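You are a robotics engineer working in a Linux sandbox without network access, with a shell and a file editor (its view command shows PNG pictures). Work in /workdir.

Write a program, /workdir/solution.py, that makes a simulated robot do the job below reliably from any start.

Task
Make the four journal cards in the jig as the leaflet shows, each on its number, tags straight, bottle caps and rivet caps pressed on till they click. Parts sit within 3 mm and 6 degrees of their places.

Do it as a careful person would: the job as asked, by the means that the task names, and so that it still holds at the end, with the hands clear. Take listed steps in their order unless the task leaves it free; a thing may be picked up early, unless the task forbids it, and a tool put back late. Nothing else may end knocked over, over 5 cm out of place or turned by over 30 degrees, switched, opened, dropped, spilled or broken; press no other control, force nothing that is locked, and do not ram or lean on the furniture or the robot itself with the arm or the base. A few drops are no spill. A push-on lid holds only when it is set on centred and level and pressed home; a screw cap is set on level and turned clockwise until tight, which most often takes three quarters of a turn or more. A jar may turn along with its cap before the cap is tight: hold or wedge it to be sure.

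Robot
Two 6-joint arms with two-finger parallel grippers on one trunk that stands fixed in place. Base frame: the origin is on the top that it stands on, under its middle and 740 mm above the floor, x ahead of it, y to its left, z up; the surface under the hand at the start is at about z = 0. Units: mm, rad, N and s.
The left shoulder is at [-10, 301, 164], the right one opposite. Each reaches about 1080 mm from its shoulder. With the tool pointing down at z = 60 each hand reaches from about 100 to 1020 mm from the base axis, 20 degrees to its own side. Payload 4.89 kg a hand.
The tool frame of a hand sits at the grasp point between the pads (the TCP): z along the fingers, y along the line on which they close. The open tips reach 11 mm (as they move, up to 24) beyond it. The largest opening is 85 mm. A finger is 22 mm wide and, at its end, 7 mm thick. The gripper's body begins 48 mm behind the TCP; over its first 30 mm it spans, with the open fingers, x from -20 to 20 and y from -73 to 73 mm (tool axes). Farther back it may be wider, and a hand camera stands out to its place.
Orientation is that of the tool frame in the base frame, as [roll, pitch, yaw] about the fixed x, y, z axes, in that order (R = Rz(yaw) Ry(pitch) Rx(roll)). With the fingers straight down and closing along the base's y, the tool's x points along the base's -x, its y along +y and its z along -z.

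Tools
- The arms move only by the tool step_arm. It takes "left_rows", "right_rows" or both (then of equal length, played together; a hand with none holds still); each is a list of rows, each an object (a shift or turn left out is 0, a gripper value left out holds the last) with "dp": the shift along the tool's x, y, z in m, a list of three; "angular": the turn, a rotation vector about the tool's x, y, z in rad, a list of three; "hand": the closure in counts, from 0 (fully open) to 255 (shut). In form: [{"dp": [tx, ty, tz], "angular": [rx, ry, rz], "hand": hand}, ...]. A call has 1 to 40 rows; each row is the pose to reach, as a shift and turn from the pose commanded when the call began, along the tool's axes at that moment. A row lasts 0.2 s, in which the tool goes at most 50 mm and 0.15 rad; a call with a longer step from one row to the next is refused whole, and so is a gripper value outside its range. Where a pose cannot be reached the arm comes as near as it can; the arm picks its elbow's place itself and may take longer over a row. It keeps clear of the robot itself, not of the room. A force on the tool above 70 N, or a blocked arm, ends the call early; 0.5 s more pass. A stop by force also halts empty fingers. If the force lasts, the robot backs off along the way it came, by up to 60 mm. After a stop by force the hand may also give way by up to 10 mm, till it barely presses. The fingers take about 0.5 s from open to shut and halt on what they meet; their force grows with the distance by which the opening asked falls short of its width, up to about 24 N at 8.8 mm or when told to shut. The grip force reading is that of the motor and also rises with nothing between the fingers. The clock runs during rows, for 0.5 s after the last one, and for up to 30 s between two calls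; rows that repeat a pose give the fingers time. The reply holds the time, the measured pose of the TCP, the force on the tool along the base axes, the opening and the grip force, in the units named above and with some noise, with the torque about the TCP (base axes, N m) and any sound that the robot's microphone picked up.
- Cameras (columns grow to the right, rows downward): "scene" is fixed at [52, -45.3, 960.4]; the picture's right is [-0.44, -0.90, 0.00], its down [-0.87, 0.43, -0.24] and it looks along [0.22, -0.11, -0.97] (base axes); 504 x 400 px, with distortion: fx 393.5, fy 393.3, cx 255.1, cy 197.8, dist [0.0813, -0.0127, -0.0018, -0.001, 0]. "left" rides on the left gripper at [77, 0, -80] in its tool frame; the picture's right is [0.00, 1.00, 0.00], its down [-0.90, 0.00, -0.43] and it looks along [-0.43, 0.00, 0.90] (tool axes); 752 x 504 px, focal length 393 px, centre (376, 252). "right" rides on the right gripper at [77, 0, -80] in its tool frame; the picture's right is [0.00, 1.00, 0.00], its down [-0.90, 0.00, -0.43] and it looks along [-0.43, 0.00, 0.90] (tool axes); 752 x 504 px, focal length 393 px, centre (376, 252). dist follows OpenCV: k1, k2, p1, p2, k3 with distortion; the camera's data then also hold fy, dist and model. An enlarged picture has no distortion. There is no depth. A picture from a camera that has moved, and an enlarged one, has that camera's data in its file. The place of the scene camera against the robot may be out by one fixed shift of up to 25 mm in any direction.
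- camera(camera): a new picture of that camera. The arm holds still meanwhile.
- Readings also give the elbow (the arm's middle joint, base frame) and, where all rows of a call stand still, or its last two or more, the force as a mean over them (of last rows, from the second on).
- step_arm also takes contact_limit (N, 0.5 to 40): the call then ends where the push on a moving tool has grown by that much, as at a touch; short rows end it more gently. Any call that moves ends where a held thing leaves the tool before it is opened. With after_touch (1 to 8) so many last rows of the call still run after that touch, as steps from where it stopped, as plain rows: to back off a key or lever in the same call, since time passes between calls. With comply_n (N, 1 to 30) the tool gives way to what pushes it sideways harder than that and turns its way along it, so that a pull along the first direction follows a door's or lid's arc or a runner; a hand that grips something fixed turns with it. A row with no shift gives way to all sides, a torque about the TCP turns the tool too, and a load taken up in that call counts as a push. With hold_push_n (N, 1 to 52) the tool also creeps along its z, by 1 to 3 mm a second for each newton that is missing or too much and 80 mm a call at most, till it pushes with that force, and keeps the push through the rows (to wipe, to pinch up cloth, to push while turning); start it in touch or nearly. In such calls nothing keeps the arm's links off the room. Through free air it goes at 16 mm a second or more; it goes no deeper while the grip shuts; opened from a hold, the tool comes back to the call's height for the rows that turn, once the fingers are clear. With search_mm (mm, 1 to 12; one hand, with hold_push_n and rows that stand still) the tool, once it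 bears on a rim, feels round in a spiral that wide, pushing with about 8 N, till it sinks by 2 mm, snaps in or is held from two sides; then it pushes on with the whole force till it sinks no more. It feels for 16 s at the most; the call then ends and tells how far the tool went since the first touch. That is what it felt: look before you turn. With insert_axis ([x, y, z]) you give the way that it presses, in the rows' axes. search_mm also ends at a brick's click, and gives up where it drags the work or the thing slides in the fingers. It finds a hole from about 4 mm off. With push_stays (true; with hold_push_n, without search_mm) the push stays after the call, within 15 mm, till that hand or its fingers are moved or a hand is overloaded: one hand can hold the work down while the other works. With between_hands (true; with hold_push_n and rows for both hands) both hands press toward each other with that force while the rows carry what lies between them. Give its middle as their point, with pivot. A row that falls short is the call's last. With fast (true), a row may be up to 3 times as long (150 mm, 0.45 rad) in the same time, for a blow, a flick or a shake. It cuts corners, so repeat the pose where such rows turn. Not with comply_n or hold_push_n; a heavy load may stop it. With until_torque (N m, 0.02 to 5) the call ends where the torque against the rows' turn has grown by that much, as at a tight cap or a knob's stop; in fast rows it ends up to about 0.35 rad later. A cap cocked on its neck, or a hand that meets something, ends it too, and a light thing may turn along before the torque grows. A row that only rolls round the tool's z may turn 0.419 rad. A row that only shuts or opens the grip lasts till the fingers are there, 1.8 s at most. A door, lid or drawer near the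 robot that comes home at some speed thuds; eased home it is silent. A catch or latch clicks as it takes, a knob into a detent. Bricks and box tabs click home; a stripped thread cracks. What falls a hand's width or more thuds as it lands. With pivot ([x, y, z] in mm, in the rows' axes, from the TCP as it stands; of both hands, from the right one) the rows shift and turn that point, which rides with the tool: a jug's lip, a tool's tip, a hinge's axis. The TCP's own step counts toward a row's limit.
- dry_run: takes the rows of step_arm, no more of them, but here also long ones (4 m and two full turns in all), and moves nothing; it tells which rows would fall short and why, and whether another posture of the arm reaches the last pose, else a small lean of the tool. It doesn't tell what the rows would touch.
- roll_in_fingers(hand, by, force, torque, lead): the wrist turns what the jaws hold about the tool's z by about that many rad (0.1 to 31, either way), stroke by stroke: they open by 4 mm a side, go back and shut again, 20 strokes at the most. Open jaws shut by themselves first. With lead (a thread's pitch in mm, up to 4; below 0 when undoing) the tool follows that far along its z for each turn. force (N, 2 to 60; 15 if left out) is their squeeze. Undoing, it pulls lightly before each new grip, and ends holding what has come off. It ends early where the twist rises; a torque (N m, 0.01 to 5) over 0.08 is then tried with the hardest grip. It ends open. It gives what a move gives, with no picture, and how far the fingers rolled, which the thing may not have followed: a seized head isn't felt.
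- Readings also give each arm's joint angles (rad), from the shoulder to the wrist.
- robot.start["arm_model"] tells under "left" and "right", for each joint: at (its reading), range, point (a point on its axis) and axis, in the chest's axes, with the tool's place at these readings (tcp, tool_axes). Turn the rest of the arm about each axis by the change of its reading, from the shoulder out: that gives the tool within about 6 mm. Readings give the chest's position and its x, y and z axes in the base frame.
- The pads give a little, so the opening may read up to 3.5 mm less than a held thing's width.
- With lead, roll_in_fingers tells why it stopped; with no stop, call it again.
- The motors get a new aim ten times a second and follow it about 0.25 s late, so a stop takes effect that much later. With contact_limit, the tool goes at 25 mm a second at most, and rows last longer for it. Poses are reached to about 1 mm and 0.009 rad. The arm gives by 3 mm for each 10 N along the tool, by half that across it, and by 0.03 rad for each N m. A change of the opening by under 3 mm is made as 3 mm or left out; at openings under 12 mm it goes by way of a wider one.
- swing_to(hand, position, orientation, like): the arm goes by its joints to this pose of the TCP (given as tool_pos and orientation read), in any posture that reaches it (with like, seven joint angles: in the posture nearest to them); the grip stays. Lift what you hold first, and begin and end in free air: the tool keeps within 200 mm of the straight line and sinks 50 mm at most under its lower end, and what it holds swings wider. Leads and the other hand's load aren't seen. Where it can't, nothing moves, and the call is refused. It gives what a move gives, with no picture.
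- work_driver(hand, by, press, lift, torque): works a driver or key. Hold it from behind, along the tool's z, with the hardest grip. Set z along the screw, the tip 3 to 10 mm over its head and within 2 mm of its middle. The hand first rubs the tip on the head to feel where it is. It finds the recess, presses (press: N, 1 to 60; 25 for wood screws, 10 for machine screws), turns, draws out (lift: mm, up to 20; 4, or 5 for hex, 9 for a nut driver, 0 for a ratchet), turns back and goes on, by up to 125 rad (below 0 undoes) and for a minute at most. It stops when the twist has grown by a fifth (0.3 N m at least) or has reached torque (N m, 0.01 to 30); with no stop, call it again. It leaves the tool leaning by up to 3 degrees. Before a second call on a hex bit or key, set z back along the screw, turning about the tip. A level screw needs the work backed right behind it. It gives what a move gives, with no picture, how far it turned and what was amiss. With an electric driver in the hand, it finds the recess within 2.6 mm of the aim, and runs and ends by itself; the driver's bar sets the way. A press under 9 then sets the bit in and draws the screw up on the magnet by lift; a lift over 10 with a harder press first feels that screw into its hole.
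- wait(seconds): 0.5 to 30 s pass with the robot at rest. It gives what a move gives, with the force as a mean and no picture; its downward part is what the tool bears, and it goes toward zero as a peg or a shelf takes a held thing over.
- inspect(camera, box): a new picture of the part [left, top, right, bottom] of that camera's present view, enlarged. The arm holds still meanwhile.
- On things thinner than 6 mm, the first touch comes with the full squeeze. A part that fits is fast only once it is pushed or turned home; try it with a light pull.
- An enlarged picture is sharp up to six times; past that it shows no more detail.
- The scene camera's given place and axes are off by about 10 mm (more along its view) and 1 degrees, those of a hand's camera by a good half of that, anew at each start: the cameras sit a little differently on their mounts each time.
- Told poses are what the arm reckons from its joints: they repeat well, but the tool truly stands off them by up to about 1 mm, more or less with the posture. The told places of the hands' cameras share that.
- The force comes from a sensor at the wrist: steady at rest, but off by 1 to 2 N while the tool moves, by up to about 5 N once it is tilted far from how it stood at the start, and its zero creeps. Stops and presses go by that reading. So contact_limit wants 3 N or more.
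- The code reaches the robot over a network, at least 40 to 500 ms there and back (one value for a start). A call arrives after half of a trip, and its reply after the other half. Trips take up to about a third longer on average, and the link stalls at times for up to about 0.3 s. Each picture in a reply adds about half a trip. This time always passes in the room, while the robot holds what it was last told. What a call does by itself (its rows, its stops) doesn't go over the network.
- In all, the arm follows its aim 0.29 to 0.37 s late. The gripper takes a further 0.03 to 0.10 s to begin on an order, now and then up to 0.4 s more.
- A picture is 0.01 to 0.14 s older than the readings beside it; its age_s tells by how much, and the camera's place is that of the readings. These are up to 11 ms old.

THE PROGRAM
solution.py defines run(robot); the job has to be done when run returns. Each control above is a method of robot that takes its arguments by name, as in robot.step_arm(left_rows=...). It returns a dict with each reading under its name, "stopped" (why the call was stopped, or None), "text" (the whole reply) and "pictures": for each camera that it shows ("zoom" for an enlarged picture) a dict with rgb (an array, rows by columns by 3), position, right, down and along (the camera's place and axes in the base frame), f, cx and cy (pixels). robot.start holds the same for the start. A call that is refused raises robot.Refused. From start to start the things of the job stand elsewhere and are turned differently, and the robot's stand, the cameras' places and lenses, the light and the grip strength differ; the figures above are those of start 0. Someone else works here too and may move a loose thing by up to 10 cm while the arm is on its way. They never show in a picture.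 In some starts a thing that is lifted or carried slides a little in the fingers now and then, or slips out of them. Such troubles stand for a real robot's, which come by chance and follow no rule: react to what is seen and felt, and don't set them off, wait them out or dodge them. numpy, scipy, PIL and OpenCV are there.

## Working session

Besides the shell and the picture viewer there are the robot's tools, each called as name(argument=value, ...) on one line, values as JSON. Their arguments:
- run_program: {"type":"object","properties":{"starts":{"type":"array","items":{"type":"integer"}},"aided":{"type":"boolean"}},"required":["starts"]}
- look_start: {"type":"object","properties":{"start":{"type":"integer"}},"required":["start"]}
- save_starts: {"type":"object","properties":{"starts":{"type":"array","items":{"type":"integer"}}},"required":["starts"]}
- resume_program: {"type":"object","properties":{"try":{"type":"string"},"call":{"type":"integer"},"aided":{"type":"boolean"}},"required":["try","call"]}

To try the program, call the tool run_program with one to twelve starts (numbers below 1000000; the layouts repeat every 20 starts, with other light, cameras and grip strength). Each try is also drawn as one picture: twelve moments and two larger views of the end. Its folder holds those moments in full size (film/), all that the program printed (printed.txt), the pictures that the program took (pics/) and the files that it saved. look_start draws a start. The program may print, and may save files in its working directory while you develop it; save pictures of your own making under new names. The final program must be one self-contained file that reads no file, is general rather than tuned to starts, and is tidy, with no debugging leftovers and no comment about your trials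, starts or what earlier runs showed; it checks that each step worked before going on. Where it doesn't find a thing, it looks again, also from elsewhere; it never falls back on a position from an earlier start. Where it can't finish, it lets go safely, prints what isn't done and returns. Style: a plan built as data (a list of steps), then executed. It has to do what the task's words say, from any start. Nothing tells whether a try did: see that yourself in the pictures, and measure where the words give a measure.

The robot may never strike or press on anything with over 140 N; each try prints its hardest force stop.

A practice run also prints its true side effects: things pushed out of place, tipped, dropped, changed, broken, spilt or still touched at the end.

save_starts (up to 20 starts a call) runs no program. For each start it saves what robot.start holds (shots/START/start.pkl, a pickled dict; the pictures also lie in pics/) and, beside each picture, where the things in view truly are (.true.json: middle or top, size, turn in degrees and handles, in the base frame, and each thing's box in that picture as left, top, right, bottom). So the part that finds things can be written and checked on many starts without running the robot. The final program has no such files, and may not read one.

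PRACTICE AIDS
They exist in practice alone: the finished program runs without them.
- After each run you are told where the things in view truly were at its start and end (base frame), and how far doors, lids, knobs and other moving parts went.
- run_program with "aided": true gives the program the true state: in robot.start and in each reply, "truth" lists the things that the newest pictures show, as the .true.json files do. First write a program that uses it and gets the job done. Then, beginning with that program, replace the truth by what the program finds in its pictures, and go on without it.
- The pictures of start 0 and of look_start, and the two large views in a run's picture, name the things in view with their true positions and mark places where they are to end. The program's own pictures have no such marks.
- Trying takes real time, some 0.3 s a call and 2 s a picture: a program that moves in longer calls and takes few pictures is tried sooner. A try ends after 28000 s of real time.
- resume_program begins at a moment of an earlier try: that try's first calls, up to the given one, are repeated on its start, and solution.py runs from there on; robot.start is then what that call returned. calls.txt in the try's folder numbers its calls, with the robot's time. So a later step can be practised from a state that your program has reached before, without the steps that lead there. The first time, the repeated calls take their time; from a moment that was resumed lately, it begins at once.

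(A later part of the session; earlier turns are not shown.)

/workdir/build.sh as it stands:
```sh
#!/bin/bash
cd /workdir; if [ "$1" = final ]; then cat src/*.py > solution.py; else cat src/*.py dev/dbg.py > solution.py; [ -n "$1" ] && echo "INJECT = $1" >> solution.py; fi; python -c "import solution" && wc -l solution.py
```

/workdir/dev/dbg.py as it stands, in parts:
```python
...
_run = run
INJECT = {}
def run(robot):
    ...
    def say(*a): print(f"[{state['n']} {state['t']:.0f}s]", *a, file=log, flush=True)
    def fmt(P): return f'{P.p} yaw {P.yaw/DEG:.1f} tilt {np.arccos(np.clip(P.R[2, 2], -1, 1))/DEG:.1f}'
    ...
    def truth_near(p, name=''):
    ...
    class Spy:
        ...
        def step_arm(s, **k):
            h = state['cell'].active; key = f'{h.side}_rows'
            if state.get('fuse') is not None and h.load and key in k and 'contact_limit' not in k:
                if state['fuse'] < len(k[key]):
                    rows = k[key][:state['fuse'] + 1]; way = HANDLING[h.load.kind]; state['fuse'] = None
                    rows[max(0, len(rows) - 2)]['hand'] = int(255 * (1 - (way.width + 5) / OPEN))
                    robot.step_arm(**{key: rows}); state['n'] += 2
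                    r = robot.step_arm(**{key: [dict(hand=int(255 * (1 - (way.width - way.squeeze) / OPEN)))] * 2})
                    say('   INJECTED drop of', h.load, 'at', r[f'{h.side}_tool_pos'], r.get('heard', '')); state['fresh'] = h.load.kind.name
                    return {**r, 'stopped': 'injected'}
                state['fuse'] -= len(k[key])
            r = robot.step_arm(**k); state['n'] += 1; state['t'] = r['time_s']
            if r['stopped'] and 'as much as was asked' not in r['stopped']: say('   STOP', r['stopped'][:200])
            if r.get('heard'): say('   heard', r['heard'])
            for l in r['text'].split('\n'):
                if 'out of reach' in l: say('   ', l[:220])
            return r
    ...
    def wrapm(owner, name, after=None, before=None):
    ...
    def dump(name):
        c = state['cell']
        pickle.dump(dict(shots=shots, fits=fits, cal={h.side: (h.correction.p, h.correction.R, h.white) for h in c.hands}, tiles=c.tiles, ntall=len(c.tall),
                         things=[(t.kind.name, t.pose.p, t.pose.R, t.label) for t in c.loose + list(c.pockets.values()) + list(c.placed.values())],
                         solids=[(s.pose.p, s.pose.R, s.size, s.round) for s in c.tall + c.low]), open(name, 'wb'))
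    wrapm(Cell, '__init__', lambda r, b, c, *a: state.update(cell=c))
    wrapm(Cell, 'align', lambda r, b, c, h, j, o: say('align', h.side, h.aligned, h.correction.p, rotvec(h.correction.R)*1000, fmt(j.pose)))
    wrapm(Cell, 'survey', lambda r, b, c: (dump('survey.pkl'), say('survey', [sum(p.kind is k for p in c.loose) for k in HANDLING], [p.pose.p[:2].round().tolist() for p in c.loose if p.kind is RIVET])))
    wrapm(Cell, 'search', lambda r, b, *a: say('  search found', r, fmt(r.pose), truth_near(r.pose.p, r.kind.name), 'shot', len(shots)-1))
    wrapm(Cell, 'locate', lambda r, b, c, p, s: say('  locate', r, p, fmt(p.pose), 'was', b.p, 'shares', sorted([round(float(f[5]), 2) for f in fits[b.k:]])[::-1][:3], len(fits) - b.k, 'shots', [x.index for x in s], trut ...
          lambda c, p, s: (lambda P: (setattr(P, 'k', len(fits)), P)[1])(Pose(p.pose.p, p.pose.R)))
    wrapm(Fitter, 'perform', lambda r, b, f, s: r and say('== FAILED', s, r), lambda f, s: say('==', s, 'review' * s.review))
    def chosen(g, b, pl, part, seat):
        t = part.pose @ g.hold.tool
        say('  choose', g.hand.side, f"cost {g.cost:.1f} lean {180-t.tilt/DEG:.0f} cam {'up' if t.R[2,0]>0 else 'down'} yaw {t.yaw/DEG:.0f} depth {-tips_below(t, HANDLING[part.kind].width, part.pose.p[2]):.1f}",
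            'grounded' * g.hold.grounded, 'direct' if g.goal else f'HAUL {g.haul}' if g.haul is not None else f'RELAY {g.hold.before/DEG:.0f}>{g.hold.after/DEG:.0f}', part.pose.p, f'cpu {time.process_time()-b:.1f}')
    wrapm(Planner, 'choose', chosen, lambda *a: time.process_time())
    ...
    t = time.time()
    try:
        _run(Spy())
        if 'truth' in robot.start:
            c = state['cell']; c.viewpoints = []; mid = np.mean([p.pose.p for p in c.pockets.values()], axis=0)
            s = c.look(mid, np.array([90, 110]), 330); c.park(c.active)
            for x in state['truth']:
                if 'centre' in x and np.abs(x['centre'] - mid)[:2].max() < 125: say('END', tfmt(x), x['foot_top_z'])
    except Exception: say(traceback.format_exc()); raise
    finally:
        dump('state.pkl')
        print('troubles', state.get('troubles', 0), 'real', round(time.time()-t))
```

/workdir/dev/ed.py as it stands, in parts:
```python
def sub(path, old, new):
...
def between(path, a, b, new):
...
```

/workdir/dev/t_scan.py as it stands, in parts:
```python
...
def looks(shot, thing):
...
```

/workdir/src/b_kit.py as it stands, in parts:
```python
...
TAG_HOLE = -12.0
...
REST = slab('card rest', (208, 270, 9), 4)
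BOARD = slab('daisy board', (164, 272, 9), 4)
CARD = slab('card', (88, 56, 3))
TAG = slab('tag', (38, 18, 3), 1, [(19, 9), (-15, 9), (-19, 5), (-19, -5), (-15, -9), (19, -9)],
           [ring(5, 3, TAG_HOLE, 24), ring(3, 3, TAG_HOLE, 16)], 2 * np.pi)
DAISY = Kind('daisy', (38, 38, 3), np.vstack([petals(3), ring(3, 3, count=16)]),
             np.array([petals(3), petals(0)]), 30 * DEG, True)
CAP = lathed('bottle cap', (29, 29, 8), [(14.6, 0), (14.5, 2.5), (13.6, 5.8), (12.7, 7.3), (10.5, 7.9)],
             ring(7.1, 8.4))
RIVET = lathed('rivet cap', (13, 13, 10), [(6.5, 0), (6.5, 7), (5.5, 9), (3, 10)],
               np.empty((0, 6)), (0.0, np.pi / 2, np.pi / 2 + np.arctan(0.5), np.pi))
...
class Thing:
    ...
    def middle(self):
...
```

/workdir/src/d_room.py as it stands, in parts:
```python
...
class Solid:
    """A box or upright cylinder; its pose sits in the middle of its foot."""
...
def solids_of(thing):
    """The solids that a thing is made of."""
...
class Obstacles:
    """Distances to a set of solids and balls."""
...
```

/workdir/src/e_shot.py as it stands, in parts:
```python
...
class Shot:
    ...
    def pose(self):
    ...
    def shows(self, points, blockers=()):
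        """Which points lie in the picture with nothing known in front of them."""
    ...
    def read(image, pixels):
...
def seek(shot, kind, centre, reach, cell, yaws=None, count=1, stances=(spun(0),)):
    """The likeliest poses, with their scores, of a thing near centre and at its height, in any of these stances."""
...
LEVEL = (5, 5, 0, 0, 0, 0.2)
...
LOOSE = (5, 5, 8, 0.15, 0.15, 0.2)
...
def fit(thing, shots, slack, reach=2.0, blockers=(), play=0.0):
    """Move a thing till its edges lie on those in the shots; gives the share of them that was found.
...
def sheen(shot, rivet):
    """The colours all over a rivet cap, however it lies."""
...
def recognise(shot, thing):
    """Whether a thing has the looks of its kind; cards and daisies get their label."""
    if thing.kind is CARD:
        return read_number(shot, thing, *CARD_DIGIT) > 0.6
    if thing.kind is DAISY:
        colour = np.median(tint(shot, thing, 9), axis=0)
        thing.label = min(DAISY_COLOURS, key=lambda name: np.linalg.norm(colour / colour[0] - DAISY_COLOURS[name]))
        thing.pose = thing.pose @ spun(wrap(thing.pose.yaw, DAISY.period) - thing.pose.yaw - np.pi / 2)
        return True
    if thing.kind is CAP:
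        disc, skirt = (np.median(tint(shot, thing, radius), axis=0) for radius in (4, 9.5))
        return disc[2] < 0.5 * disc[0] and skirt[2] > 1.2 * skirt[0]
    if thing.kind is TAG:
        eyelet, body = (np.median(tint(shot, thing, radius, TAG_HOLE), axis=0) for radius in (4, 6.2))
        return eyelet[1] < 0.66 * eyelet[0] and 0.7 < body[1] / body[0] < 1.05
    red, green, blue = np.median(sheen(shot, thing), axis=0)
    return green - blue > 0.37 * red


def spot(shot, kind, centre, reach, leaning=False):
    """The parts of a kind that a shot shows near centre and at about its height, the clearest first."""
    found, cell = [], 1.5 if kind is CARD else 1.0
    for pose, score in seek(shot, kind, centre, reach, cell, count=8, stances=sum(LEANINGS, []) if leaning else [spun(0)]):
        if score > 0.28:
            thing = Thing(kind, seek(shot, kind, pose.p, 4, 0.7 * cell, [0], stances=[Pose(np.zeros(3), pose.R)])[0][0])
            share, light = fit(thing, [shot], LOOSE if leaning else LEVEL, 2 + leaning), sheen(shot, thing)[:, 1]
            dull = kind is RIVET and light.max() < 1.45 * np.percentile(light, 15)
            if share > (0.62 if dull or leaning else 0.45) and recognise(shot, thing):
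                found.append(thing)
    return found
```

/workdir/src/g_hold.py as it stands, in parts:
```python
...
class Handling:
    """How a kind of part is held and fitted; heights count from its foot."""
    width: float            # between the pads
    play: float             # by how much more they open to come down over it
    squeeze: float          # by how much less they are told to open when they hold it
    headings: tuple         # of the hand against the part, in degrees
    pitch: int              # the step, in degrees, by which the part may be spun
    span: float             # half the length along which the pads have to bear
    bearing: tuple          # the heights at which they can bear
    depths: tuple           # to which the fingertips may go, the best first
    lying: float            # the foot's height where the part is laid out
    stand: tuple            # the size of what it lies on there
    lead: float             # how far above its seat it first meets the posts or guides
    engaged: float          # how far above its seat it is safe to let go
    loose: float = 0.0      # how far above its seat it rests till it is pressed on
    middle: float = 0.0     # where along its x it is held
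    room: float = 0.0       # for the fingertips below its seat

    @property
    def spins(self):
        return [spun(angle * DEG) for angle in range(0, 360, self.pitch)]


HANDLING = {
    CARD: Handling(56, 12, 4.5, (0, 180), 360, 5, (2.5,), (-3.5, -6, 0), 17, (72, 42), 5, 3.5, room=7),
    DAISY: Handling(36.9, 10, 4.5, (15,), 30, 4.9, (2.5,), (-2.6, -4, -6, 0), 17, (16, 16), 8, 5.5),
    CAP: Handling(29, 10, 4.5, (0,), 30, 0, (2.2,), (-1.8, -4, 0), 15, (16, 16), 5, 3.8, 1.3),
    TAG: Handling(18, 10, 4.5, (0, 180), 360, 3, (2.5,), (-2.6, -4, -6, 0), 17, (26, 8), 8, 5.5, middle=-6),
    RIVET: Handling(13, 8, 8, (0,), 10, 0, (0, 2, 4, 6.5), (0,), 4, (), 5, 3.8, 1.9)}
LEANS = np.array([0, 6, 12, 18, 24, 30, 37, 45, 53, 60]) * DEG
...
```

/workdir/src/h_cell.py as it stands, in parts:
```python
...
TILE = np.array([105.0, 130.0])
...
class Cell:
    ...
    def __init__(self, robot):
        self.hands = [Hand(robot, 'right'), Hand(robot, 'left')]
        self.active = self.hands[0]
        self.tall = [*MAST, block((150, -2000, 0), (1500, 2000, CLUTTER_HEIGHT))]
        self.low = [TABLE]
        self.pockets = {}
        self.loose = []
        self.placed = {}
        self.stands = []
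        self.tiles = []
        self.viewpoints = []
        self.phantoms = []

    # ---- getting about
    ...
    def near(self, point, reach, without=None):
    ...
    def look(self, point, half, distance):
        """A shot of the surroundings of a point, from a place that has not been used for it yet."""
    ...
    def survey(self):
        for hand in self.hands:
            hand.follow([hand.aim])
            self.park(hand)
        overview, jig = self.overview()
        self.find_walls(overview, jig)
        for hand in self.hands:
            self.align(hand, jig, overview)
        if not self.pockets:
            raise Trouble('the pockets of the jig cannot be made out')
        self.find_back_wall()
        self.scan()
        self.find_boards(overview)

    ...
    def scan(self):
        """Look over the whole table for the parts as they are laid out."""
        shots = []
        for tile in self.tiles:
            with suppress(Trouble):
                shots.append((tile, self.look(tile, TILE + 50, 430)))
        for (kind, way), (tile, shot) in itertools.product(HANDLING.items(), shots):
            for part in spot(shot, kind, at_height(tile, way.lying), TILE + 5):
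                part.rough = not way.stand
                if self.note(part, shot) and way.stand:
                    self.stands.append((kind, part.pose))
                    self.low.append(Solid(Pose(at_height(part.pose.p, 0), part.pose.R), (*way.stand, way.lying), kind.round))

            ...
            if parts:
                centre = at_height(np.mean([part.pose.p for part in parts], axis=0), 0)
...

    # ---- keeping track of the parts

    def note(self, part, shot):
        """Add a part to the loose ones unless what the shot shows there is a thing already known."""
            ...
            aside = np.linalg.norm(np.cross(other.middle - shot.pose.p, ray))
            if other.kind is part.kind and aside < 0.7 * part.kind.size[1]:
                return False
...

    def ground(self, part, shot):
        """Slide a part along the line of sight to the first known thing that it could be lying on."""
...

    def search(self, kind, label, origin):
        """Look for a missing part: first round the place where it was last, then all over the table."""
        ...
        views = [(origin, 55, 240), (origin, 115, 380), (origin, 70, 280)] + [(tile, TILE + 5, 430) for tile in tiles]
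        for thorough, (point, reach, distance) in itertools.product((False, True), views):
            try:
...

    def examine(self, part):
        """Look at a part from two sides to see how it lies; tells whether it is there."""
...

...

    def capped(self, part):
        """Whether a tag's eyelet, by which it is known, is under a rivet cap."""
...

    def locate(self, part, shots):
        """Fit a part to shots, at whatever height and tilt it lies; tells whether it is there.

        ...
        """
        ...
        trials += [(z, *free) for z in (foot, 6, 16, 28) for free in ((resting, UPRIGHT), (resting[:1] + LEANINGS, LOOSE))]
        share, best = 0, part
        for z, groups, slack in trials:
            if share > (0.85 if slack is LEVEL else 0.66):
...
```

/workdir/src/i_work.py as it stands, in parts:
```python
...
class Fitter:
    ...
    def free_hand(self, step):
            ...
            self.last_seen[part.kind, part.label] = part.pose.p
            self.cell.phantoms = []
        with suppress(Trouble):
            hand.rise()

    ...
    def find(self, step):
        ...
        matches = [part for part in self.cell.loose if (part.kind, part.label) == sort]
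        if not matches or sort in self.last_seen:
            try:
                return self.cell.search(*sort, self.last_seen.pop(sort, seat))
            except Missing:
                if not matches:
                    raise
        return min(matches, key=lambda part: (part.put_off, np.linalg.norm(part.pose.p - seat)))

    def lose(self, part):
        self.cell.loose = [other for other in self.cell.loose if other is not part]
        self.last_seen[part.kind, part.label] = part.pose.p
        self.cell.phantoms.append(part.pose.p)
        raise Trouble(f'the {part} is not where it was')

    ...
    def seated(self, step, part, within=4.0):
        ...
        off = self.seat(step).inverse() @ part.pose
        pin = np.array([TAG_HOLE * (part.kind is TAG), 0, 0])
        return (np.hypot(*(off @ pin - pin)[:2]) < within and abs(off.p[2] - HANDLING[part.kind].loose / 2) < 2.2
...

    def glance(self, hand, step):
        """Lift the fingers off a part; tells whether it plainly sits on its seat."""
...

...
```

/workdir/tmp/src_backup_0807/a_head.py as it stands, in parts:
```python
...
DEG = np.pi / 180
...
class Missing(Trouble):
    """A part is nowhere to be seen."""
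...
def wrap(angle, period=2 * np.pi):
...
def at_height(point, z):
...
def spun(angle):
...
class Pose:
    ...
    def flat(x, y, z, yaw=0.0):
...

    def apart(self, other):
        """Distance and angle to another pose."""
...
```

View /workdir/tmp/a.png

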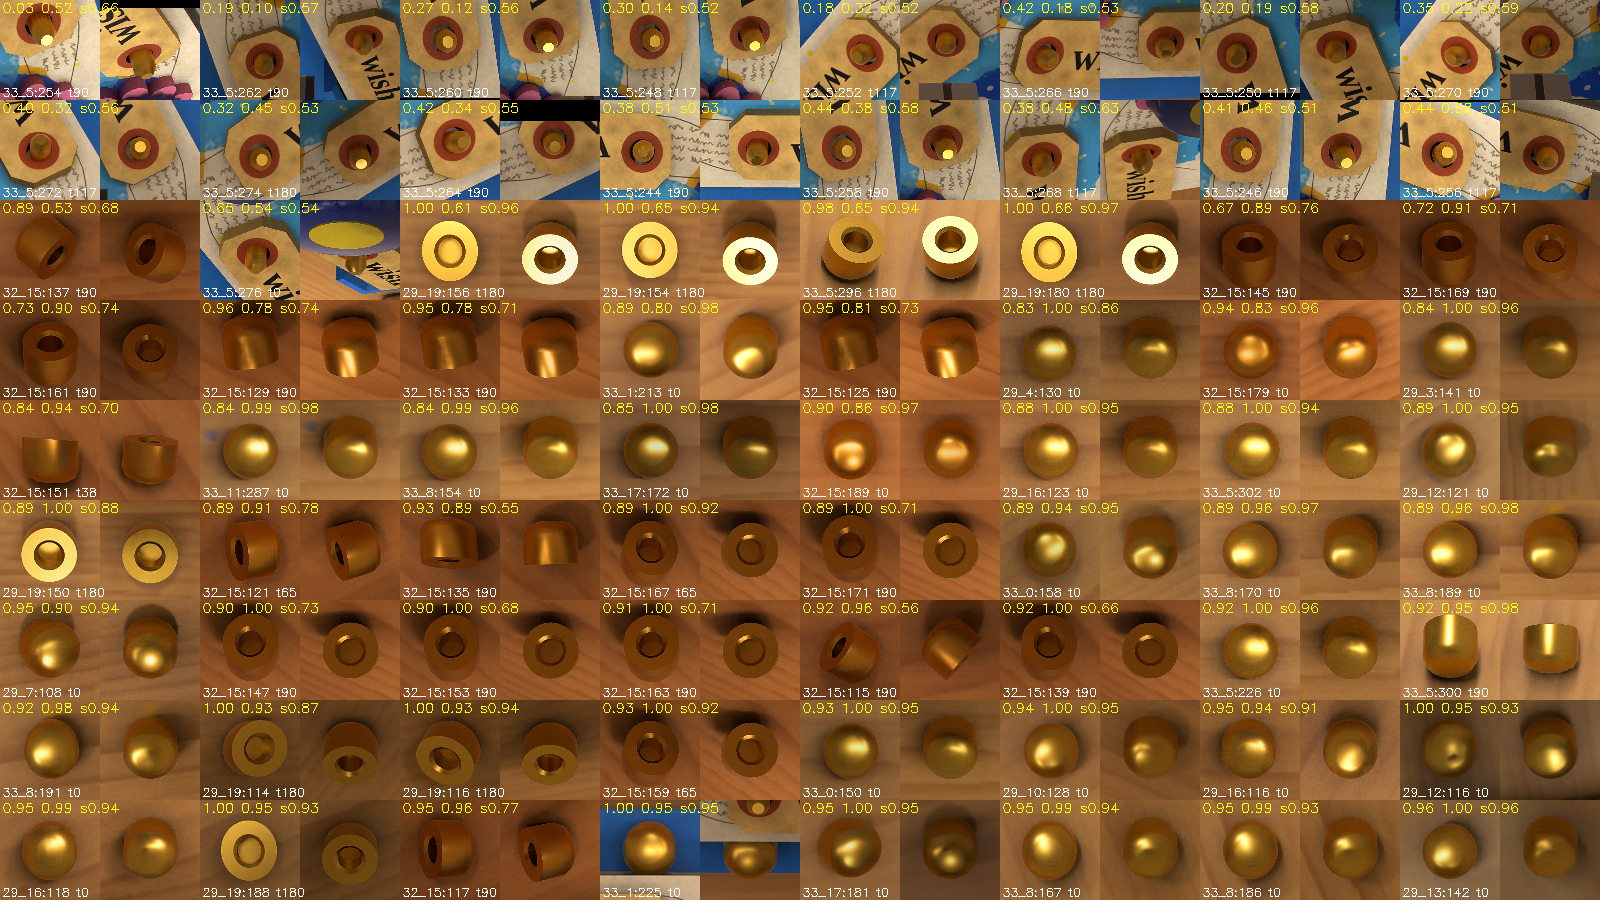

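```bash
cd /workdir && cp -r src src_v33 && cat > tmp/e1.py <<'EOF'
exec(open('/workdir/dev/ed.py').read())
# ---- geometry helper
sub('src/a_head.py', '''    def apart(self, other):''', '''    def spun_toward(self, other, period):
        """This pose spun about its own z, by whole periods or freely if there is none, to be like another."""
        twist = other.R.T @ self.R
        spin = np.arctan2(twist[0, 1] - twist[1, 0], twist[0, 0] + twist[1, 1])
        return self @ spun(spin - wrap(spin, period) if period else spin)

    def apart(self, other):''')
# ---- rivet colour
sub('src/e_shot.py', '''    red, green, blue = np.median(sheen(shot, thing), axis=0)
    return green - blue > 0.37 * red''', '''    red, green, blue = sheen(shot, thing).T
    return np.mean(green - blue > 0.37 * red) > (0.5 if thing.rough else 0.75)''')
sub('src/e_shot.py', '''            thing = Thing(kind, seek(shot, kind, pose.p, 4, 0.7 * cell, [0], stances=[Pose(np.zeros(3), pose.R)])[0][0])
''', '''            (pose, _), = seek(shot, kind, pose.p, 4, 0.7 * cell, [0], stances=[Pose(np.zeros(3), pose.R)])
            thing = Thing(kind, pose, rough=True)
''')
# ---- cell
sub('src/h_cell.py', '''        self.phantoms = []
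''', '')
sub('src/h_cell.py', '''        self.scan()
        self.find_boards(overview)''', '''        self.find_boards(overview, self.scan())''')
sub('src/h_cell.py', '''        """Look over the whole table for the parts as they are laid out."""''', '''        """Look over the whole table for the parts as they are laid out; gives the shots."""''')
between('src/h_cell.py', '''                    self.low.append(Solid(Pose(at_height(part.pose.p, 0)''', '''    # ---- keeping track''', '''                    self.low += [Solid(part.pose @ Pose.flat(x, 0, -way.lying), (*size, way.lying), kind.round)
                                 for x, *size in way.stand]
        return [shot for _, shot in shots]

    def find_boards(self, overview, shots):
        for board, kinds in ((REST, (CARD, TAG)), (BOARD, (DAISY, CAP))):
            parts = [part for part in self.loose if part.kind in kinds]
            if parts:
                centre = at_height(np.mean([part.pose.p for part in parts], axis=0), 0)
                thing = Thing(board, seek(overview, board, centre, 50, 2.5, np.arange(-104, -75) * DEG)[0][0])
                fit(thing, [overview], LEVEL, 4)
                fit(thing, [shot for shot in shots if shot.shows(thing.top)] or [overview], LEVEL, 5)
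                self.low += solids_of(thing)
                for part in parts:
                    part.pose = part.pose if part.kind.period else Pose(part.pose.p, thing.pose.R)

''')
sub('src/h_cell.py', '''aside < 0.7 * part.kind.size[1]:''', '''aside < part.kind.size[1] * (0.7 if other.label == part.label else 0.2):''')
between('src/h_cell.py', '''        for thorough, (point, reach, distance) in''', '''    def examine''', '''        for again in (False, True):
            refuted = []
            for point, reach, distance in views:
                with suppress(Trouble):
                    shot = self.look(point, reach + kind.radius, distance)
                    for part in self.sightings(shot, kind, point, reach, distance < 300):
                        fresh = all(np.hypot(*(part.pose.p - place)[:2]) > 10 for place in refuted)
                        if fresh and part.label == label and self.note(part, shot):
                            refuted.append(part.pose.p)
                            self.loose.remove(part)
                            if self.examine(part) and part.label == label and self.note(part, shot):
                                return part
        raise Missing(f'a {kind.name} cannot be found')

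''')
between('src/h_cell.py', '''    def ground(self, part, shot):''', '''    def search''', '''    def sightings(self, shot, kind, point, reach, close):
        """The parts that a shot shows round a point, each slid along the line of sight onto the things below it."""
        ways = [(z, False) for z in (2, 12, 22)] + [(z, True) for z in (8, 20) if close and kind is not RIVET]
        for z, leaning in ways:
            for part in spot(shot, kind, at_height(point, z), reach, leaning):
                ray = part.pose.p - shot.pose.p
                feet = part.pose.p + np.outer(np.arange(26, -1, -1) - part.pose.p[2], ray / ray[2])
                solids = Obstacles(self.near(part.pose.p, 60), (shot.pose.p[None], 0))
                part.pose = Pose(feet[np.argmax(solids.distance(feet) < 0.5)], part.pose.R)
                yield part

''')
between('src/h_cell.py', '''    def capped(self, part):''', '''    def locate''', '')
between('src/h_cell.py', '''        share, best = 0, part
''', None, '''        merit, share, best = 0, 0, part
        for z, groups, slack in trials:
            if merit > (0.85 if slack is LEVEL else 0.66):
                break
            cell = (1.2 if kind is CARD else 0.6) * (1.4 if slack is LOOSE else 1)
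            for stances, shot in itertools.product(groups, shots):
                (start, _), = seek(shot, kind, at_height(part.middle, z), 14, cell, stances=stances)
                trial = Thing(kind, start, part.label)
                if slack is not LEVEL and fit(trial, [shot], slack, 3.5, cover) < 0.4:
                    continue
                found, doubt = fit(trial, shots, slack, 2.5, cover, 0.5), 0.12 * (slack is not LEVEL)
                if found - doubt > merit and trial.middle[2] > kind.height / 2 - 1 and identify(trial, part, shots):
                    merit, share, best = found - doubt, found, trial
        if merit < 0.42:
            return False
        freed = replace(best)
        if kind is not RIVET and fit(freed, shots, LOOSE, 2.5, cover, 0.5) > share + 0.07:
            best = freed
        if kind.round and abs(np.cos(best.pose.tilt)) > 0.5:
            best.pose = best.pose.spun_toward(part.pose, kind.period)
        part.pose, part.label, part.rough = best.pose, best.label, False
        return True
''')
sub('src/e_shot.py', '''def spot(shot''', '''def identify(trial, part, shots):
    """Whether a fitted shape is a part's: it lies just as that part did, or else it has the right looks."""
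    if part.kind.period and not part.rough:
        trial.pose = trial.pose.spun_toward(part.pose, part.kind.period)
        if np.dot(trial.pose.apart(part.pose), [1, 40]) < 4:
            return True
    return any(recognise(shot, trial) for shot in shots[::-1])


def spot(shot''')
sub('src/i_work.py', '''            self.cell.phantoms = []
''', '')
sub('src/i_work.py', '''        self.cell.phantoms.append(part.pose.p)
''', '')
EOF
python tmp/e1.py; grep -n "def search" -A24 src/h_cell.py
```

```text
239:    def search(self, kind, label, origin):
240-        """Look for a missing part: first round the place where it was last, then all over the table."""
241-        origin = at_height(origin, 0)
242-        tiles = sorted(self.tiles, key=lambda tile: np.linalg.norm(tile - origin))
243-        views = [(origin, 55, 240), (origin, 115, 380), (origin, 70, 280)] + [(tile, TILE + 5, 430) for tile in tiles]
244-        for again in (False, True):
245-            refuted = []
246-            for point, reach, distance in views:
247-                with suppress(Trouble):
248-                    shot = self.look(point, reach + kind.radius, distance)
249-                    for part in self.sightings(shot, kind, point, reach, distance < 300):
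250-                        fresh = all(np.hypot(*(part.pose.p - place)[:2]) > 10 for place in refuted)
251-                        if fresh and part.label == label and self.note(part, shot):
252-                            refuted.append(part.pose.p)
253-                            self.loose.remove(part)
254-                            if self.examine(part) and part.label == label and self.note(part, shot):
255-                                return part
256-        raise Missing(f'a {kind.name} cannot be found')
257-
258-    def examine(self, part):
259-        """Look at a part from two sides to see how it lies; tells whether it is there."""
260-        self.viewpoints = []
261-        return self.locate(part, [self.look(part.middle, part.kind.radius + 22, 240) for _ in range(2)])
262-
263-    def view_twice(self, hand, thing, tool, gap=None):
```

```bash
cd /workdir && cat > tmp/e2.py <<'EOF'
exec(open('/workdir/dev/ed.py').read())
between('src/h_cell.py', '''    def note(self, part, shot):''', '''    def sightings''', '''    def is_new(self, part, shot):
        """Whether what a shot shows as a part is not some thing already known."""
        ray = (part.middle - shot.pose.p) / np.linalg.norm(part.middle - shot.pose.p)
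        for other in [*self.loose, *self.placed.values()]:
            aside = np.linalg.norm(np.cross(other.middle - shot.pose.p, ray))
            if other.kind is part.kind and aside < part.kind.size[1] * (0.7 if other.label == part.label else 0.2):
                return False
            if other.kind is CAP and part.kind is RIVET and aside < CAP.radius:
                return False
        return True

    def note(self, part):
        self.loose = [other for other in self.loose if part.label is None or str(other) != str(part)] + [part]

''')
between('src/h_cell.py', '''    def search(self''', '''    def examine''', '''    def search(self, kind, label, origin, everywhere):
        """Look for a missing part round the place where it was last, and then maybe all over the table."""
        origin = at_height(origin, 0)
        views = [(origin, 55, 240), (origin, 115, 380), (origin, 70, 280)]
        if everywhere:
            tiles = sorted(self.tiles, key=lambda tile: np.linalg.norm(tile - origin))
            views = 2 * (views + [(tile, TILE + 5, 430) for tile in tiles])
        refuted = []
        for point, reach, distance in views:
            with suppress(Trouble):
                shot = self.look(point, reach + kind.radius, distance)
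                for part in self.sightings(shot, kind, point, reach, distance < 300):
                    checks = sum(np.hypot(*(part.pose.p - place)[:2]) < 12 for place in refuted)
                    if checks < 2 and part.label == label and self.is_new(part, shot):
                        refuted.append(part.pose.p)
                        if self.examine(part) and part.label == label and self.is_new(part, shot):
                            self.note(part)
                            return part
        return None

''')
sub('src/h_cell.py', '''                part.rough = not way.stand
                if self.note(part, shot) and way.stand:
                    self.stands.append((kind, part.pose))
''', '''                if self.is_new(part, shot):
                    self.note(part)
                    part.rough = not way.stand
                    self.stands += [(kind, part.pose)] * bool(way.stand)
''')
between('src/i_work.py', '''        if not matches or sort in self.last_seen:''', '''    def lose''', '''        if not matches or sort in self.last_seen:
            stray = self.cell.search(*sort, self.last_seen.pop(sort, seat), everywhere=not matches)
            matches = [stray] if stray else matches
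        if not matches:
            raise Missing(f'the {step.kind.name} cannot be found')
        return min(matches, key=lambda part: (part.put_off, np.linalg.norm(part.pose.p - seat)))

''')
# ---- stands
sub('src/g_hold.py', '''    stand: tuple            # the size of what it lies on there''', '''    stand: list             # what it lies on there: rails or a peg, each as x, length, width''')
sub('src/g_hold.py', '''17, (72, 42), 5''', '''17, [(-28, 8, 38), (28, 8, 38)], 5''')
sub('src/g_hold.py', '''17, (16, 16), 8''', '''17, [(0, 16, 16)], 8''')
sub('src/g_hold.py', '''15, (16, 16), 5''', '''15, [(0, 18, 18)], 5''')
sub('src/g_hold.py', '''17, (26, 8), 8''', '''17, [(0, 26, 8)], 8''')
sub('src/g_hold.py', '''4, (), 5''', '''4, [], 5''')
# ---- seated
between('src/i_work.py', '''        pin = np.array([TAG_HOLE''', '''    def glance''', '''        pin, rim = np.array([TAG_HOLE * (part.kind is TAG), 0, 0]), part.kind.rims[..., :3]
        raised = (off @ rim - rim)[..., 2] - HANDLING[part.kind].loose / 2
        return (np.hypot(*(off @ pin - pin)[:2]) < within and np.abs(raised).max() < 2.6
                and abs(off.yaw) < {CARD: 4, TAG: 30}.get(part.kind, 360) * DEG and off.tilt < 8 * DEG)

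''')
sub('dev/dbg.py', '''say('  search found', r, fmt(r.pose), truth_near(r.pose.p, r.kind.name), 'shot', len(shots)-1))''', '''say('  search found', r, fmt(r.pose), truth_near(r.pose.p, r.kind.name), 'shot', len(shots)-1) if r else say('  search failed'))''')
sub('dev/dbg.py', '''wrapm(Cell, 'search', lambda r, b, *a: ''', '''wrapm(Cell, 'search', lambda r, b, *a, **k: ''')
sub('dev/dbg.py', '''            h = state['cell'].active; key''', '''            if state['n'] > BUDGET[0] or time.time() - t > BUDGET[1]: raise SystemError('budget')
            h = state['cell'].active; key''')
sub('dev/dbg.py', '''INJECT = {}''', '''INJECT = {}; BUDGET = (1900, 3000)''')
sub('dev/dbg.py', '''    except Exception: say''', '''    except SystemError: say('BUDGET EXCEEDED'); print('budget exceeded')
    except Exception: say''')
EOF
python tmp/e2.py; for r in 033_start14 033_start5; do python dev/t_l.py $r "locate" 2>&1 | cut -c1-190 | awk 'NR>8' | head -60 | grep -v "tilt 0.0 was.*XX" | awk '{print}' | head -44; done
```

```text
Still running in the background as job /tmp/bash_jobs.1000/710aa3c704ac (pid 8769).
```

```bash
cat /tmp/bash_jobs.1000/710aa3c704ac/stdout | cut -c1-185 | head -90; cat /tmp/bash_jobs.1000/710aa3c704ac/rc
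```

```text
[82, 83] True [ 446.52 -610.67    9.  ] [-0. -0.  1.] [0.94, 0.94, 0.94] 5 0.2s | before True daisy white [ 446.52 -610.67    9.  ] yaw -82.4 tilt 0.0 was [ 448.85 
[84, 85] True [ 446.56 -610.81    9.  ] [0. 0. 1.] [0.94, 0.94, 0.94] 3 0.1s | before True daisy white [ 446.56 -610.81    9.  ] yaw -82.4 tilt 0.0 was [ 446.52 
[89, 90] True [ 247.74 -637.99   17.  ] [-0. -0.  1.] [0.95, 0.94, 0.94] 3 0.1s | before True daisy orange [ 247.74 -637.99   17.  ] yaw -90.0 tilt 0.0 was [ 248.37
[94, 95] True [ 383.96 -638.02   17.  ] [0. 0. 1.] [0.95, 0.94, 0.94] 3 0.1s | before True daisy pink [ 383.96 -638.02   17.  ] yaw -90.0 tilt 0.0 was [ 384.11 -
[99, 100] True [ 383.92 -703.97   15.  ] [-0.  0.  1.] [0.69, 0.67, 0.67] 7 0.2s | before True bottle cap [ 383.92 -703.97   15.  ] yaw -90.1 tilt 0.0 was [ 384.08 -
[102, 103] True [ 332.77 -510.35   12.  ] [0. 0. 1.] [0.8, 0.79, 0.79] 7 0.2s | before True bottle cap [ 332.77 -510.35   12.  ] yaw 0.8 tilt 0.0 was [ 331.92 -51
[104, 105] True [ 332.99 -510.57   12.  ] [0. 0. 1.] [0.77, 0.77, 0.74] 7 0.2s | before True bottle cap [ 332.99 -510.57   12.  ] yaw 0.8 tilt 0.0 was [ 332.77 -51
[109, 110] True [ 315.77 -704.02   15.  ] [-0.  0.  1.] [0.8, 0.79, 0.75] 7 0.2s | before True bottle cap [ 315.77 -704.02   15.  ] yaw -90.1 tilt 0.0 was [ 316.08 -
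[112, 113] True [ 289.61 -404.23   20.  ] [ 0. -0.  1.] [0.79, 0.75, 0.75] 7 0.6s | before True card 3 [ 289.61 -404.24   20.  ] yaw -90.1 tilt 0.0 was [ 289.55 -404.
[140, 141] True [ 248.3  -703.87   15.  ] [0. 0. 1.] [0.71, 0.71, 0.69] 7 0.2s | before True bottle cap [ 248.3  -703.87   15.  ] yaw -90.1 tilt 0.0 was [ 248.24 -
[145, 146] True [ 452.32 -703.78   15.  ] [-0. -0.  1.] [0.73, 0.7, 0.7] 7 0.2s | before True bottle cap [ 452.32 -703.78   15.  ] yaw -90.1 tilt 0.0 was [ 451.98 -
[148, 149] True [ 288.96 -515.36   20.  ] [ 0. -0.  1.] [0.93, 0.91, 0.91] 3 0.2s | before True card 9 [ 288.96 -515.36   20.  ] yaw -89.9 tilt 0.0 was [ 289.13 -515.
[151, 152] True [ 338.04 -514.81   12.  ] [ 0. -0.  1.] [0.82, 0.81, 0.79] 7 0.2s | before True bottle cap [ 338.04 -514.81   12.  ] yaw -0.6 tilt 0.0 was [ 338.24 -5
[153, 154] True [ 337.85 -515.07   12.  ] [-0.  0.  1.] [0.76, 0.76, 0.72] 7 0.2s | before True bottle cap [ 337.85 -515.07   12.  ] yaw -0.6 tilt 0.0 was [ 338.04 -5
[158, 159] True [ 387.3  -253.54   17.  ] [-0. -0.  1.] [0.93, 0.93, 0.93] 3 0.3s | before True tag [ 387.3  -253.54   17.  ] yaw -91.8 tilt 0.0 was [ 386.59 -253.3  
[163, 164] True [ 437.19 -255.05   17.  ] [-0. -0.  1.] [0.93, 0.92, 0.92] 3 0.3s | before True tag [ 437.19 -255.05   17.  ] yaw -91.9 tilt 0.0 was [ 436.43 -254.89 
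[167, 168] True [ 289.58 -404.97   20.  ] [ 0. -0.  1.] [0.93, 0.93, 0.93] 3 0.2s | before True card 3 [ 289.58 -404.97   20.  ] yaw -90.0 tilt 0.0 was [ 289.57 -404.
[170, 171] True [ 275.43 -438.33   24.55] [0.01 0.04 1.  ] [0.92, 0.78, 0.72] 9 1.1s | before True tag [ 274.6  -438.13   23.  ] yaw -91.1 tilt 0.0 was [ 274.72 -437.19 
[172, 173] True [ 275.45 -438.39   24.37] [0.01 0.05 1.  ] [0.95, 0.77, 0.77] 9 1.1s | before True tag [ 276.08 -438.29   25.  ] yaw -91.5 tilt 0.0 was [ 274.6  -438.13 
[174, 175] False [ 212.83 -438.77   25.  ] [0. 0. 1.] [0.56, 0.55, 0.54] 88 18.3s | before False tag [ 212.83 -438.77   25.  ] yaw -91.5 tilt 0.0 was [ 212.83 -438.77
[176, 177] True [ 288.72 -404.85   20.  ] [ 0. -0.  1.] [0.9, 0.89, 0.89] 163 14.3s | before True card 3 [ 288.72 -404.84   20.  ] yaw -90.0 tilt 0.0 was [ 289.58 -404.
[179, 180] True [ 269.38 -438.4    24.74] [0.01 0.05 1.  ] [0.94, 0.84, 0.84] 9 1.1s | before True tag [ 269.65 -438.3    25.  ] yaw -92.3 tilt 0.0 was [ 269.49 -438.14 
[181, 182] True [ 269.01 -436.74   24.67] [0.01 0.05 1.  ] [0.95, 0.78, 0.78] 9 1.2s | before True tag [ 268.96 -435.95   25.  ] yaw -92.7 tilt 0.0 was [ 269.65 -438.3  
[183, 184] True [ 288.93 -403.87   20.  ] [0. 0. 1.] [0.86, 0.86, 0.86] 152 13.9s | before True card 3 [ 288.93 -403.86   20.  ] yaw -89.8 tilt 0.0 was [ 288.72 -404.
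[185, 186] True [ 269.23 -438.19   24.84] [-0.01  0.05  1.  ] [0.97, 0.82, 0.82] 9 1.1s | before True tag [ 269.21 -437.41   23.  ] yaw -91.5 tilt 0.0 was [ 268.96 -435.95 
[187, 188] True [ 289.38 -403.75   20.  ] [0. 0. 1.] [0.85, 0.85, 0.85] 149 13.6s | before True card 3 [ 289.38 -403.72   20.  ] yaw -89.5 tilt 0.0 was [ 288.93 -403.
[189, 190] True [ 269.22 -436.04   25.  ] [0. 0. 1.] [0.94, 0.92, 0.92] 3 0.3s | before True tag [ 269.22 -436.05   25.  ] yaw -92.9 tilt 0.0 was [ 269.21 -437.41 
[191, 192] False [ 237.29 -436.99   25.  ] [0. 0. 1.] [0.52, 0.52, 0.52] 113 18.9s | before False tag [ 237.29 -436.99   25.  ] yaw -92.9 tilt 0.0 was [ 237.29 -436.99
[193, 194] True [ 289.65 -404.99   20.  ] [ 0. -0.  1.] [0.68, 0.67, 0.67] 7 0.6s | before True card 3 [ 289.67 -404.95   20.  ] yaw -89.8 tilt 0.0 was [ 289.38 -403.
[196, 197] True [ 269.64 -437.11   24.87] [0.01 0.04 1.  ] [0.93, 0.81, 0.81] 9 1.1s | before True tag [ 269.87 -436.99   25.  ] yaw -86.0 tilt 0.0 was [ 269.68 -437.07 
[198, 199] True [ 269.13 -435.64   24.57] [0.   0.04 1.  ] [0.95, 0.82, 0.82] 9 1.2s | before True tag [ 269.08 -434.81   25.  ] yaw -86.2 tilt 0.0 was [ 269.87 -436.99 
[200, 201] True [ 289.32 -403.72   20.  ] [0. 0. 1.] [0.85, 0.85, 0.85] 153 13.7s | before True card 3 [ 289.32 -403.71   20.  ] yaw -89.6 tilt 0.0 was [ 289.67 -404.
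[202, 203] True [ 269.23 -437.12   24.93] [-0.    0.05  1.  ] [0.98, 0.76, 0.76] 9 1.1s | before True tag [ 269.13 -436.3    23.  ] yaw -84.9 tilt 0.0 was [ 269.08 -434.81 
[204, 205] True [ 289.52 -404.     20.  ] [0. 0. 1.] [0.85, 0.85, 0.85] 153 14.2s | before True card 3 [ 289.51 -403.96   20.  ] yaw -89.6 tilt 0.0 was [ 289.32 -403.
[206, 207] True [ 269.29 -438.02   25.  ] [-0.  0.  1.] [0.98, 0.96, 0.96] 3 0.3s | before True tag [ 269.29 -438.02   25.  ] yaw -85.3 tilt 0.0 was [ 269.13 -436.3  
[208, 209] True [ 277.33 -435.23   24.66] [0.04 0.04 1.  ] [0.92, 0.92, 0.61] 130 20.2s | before True tag [ 277.32 -435.23   24.64] yaw -84.7 tilt 3.2 was [ 296.42 -428.42 
[210, 211] True [ 276.65 -435.18   24.28] [0.04 0.04 1.  ] [0.91, 0.75, 0.75] 9 1.3s | before True tag [ 276.65 -434.43   25.  ] yaw -85.1 tilt 0.0 was [ 277.32 -435.23 
[212, 213] False [ 333.01 -414.53   25.  ] [0. 0. 1.] [0.59, 0.58, 0.58] 124 20.5s | before False tag [ 333.01 -414.53   25.  ] yaw -85.1 tilt 0.0 was [ 333.01 -414.53
[215, 216] True [ 309.14 -425.51   25.03] [0.62 0.   0.78] [0.97, 0.93, 0.92] 47 5.9s | before True tag [ 309.14 -425.51   25.03] yaw -89.7 tilt 38.6 was [ 308.06 -424.9 
[217, 218] True [ 309.01 -425.61   24.86] [ 0.62 -0.    0.78] [0.93, 0.92, 0.92] 47 5.8s | before True tag [ 309.01 -425.61   24.86] yaw -89.7 tilt 38.5 was [ 309.14 -425.51
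[219, 220] False [ 347.46 -407.77   24.86] [0. 0. 1.] [0.6, 0.6, 0.6] 131 20.2s | before False tag [ 347.46 -407.77   24.86] yaw -89.7 tilt 38.5 was [ 347.46 -407.7
[223, 224] True [ 311.48 -424.92   21.34] [0.76 0.02 0.65] [0.68, 0.65, 0.64] 154 20.9s | before True tag [ 311.48 -424.92   21.35] yaw -92.2 tilt 49.4 was [ 314.92 -423.14
[225, 226] True [ 311.86 -425.08   21.93] [0.78 0.02 0.63] [0.68, 0.66, 0.65] 158 21.5s | before True tag [ 311.84 -425.09   21.87] yaw -92.1 tilt 51.2 was [ 311.48 -424.92
[227, 228] False [ 332.93 -405.34   21.87] [0. 0. 1.] [0.6, 0.6, 0.6] 144 20.5s | before False tag [ 332.93 -405.34   21.87] yaw -92.1 tilt 51.2 was [ 332.93 -405.3cat: /tmp/bash_jobs.1000/710aa3c704ac/rc: No such file or directory
```

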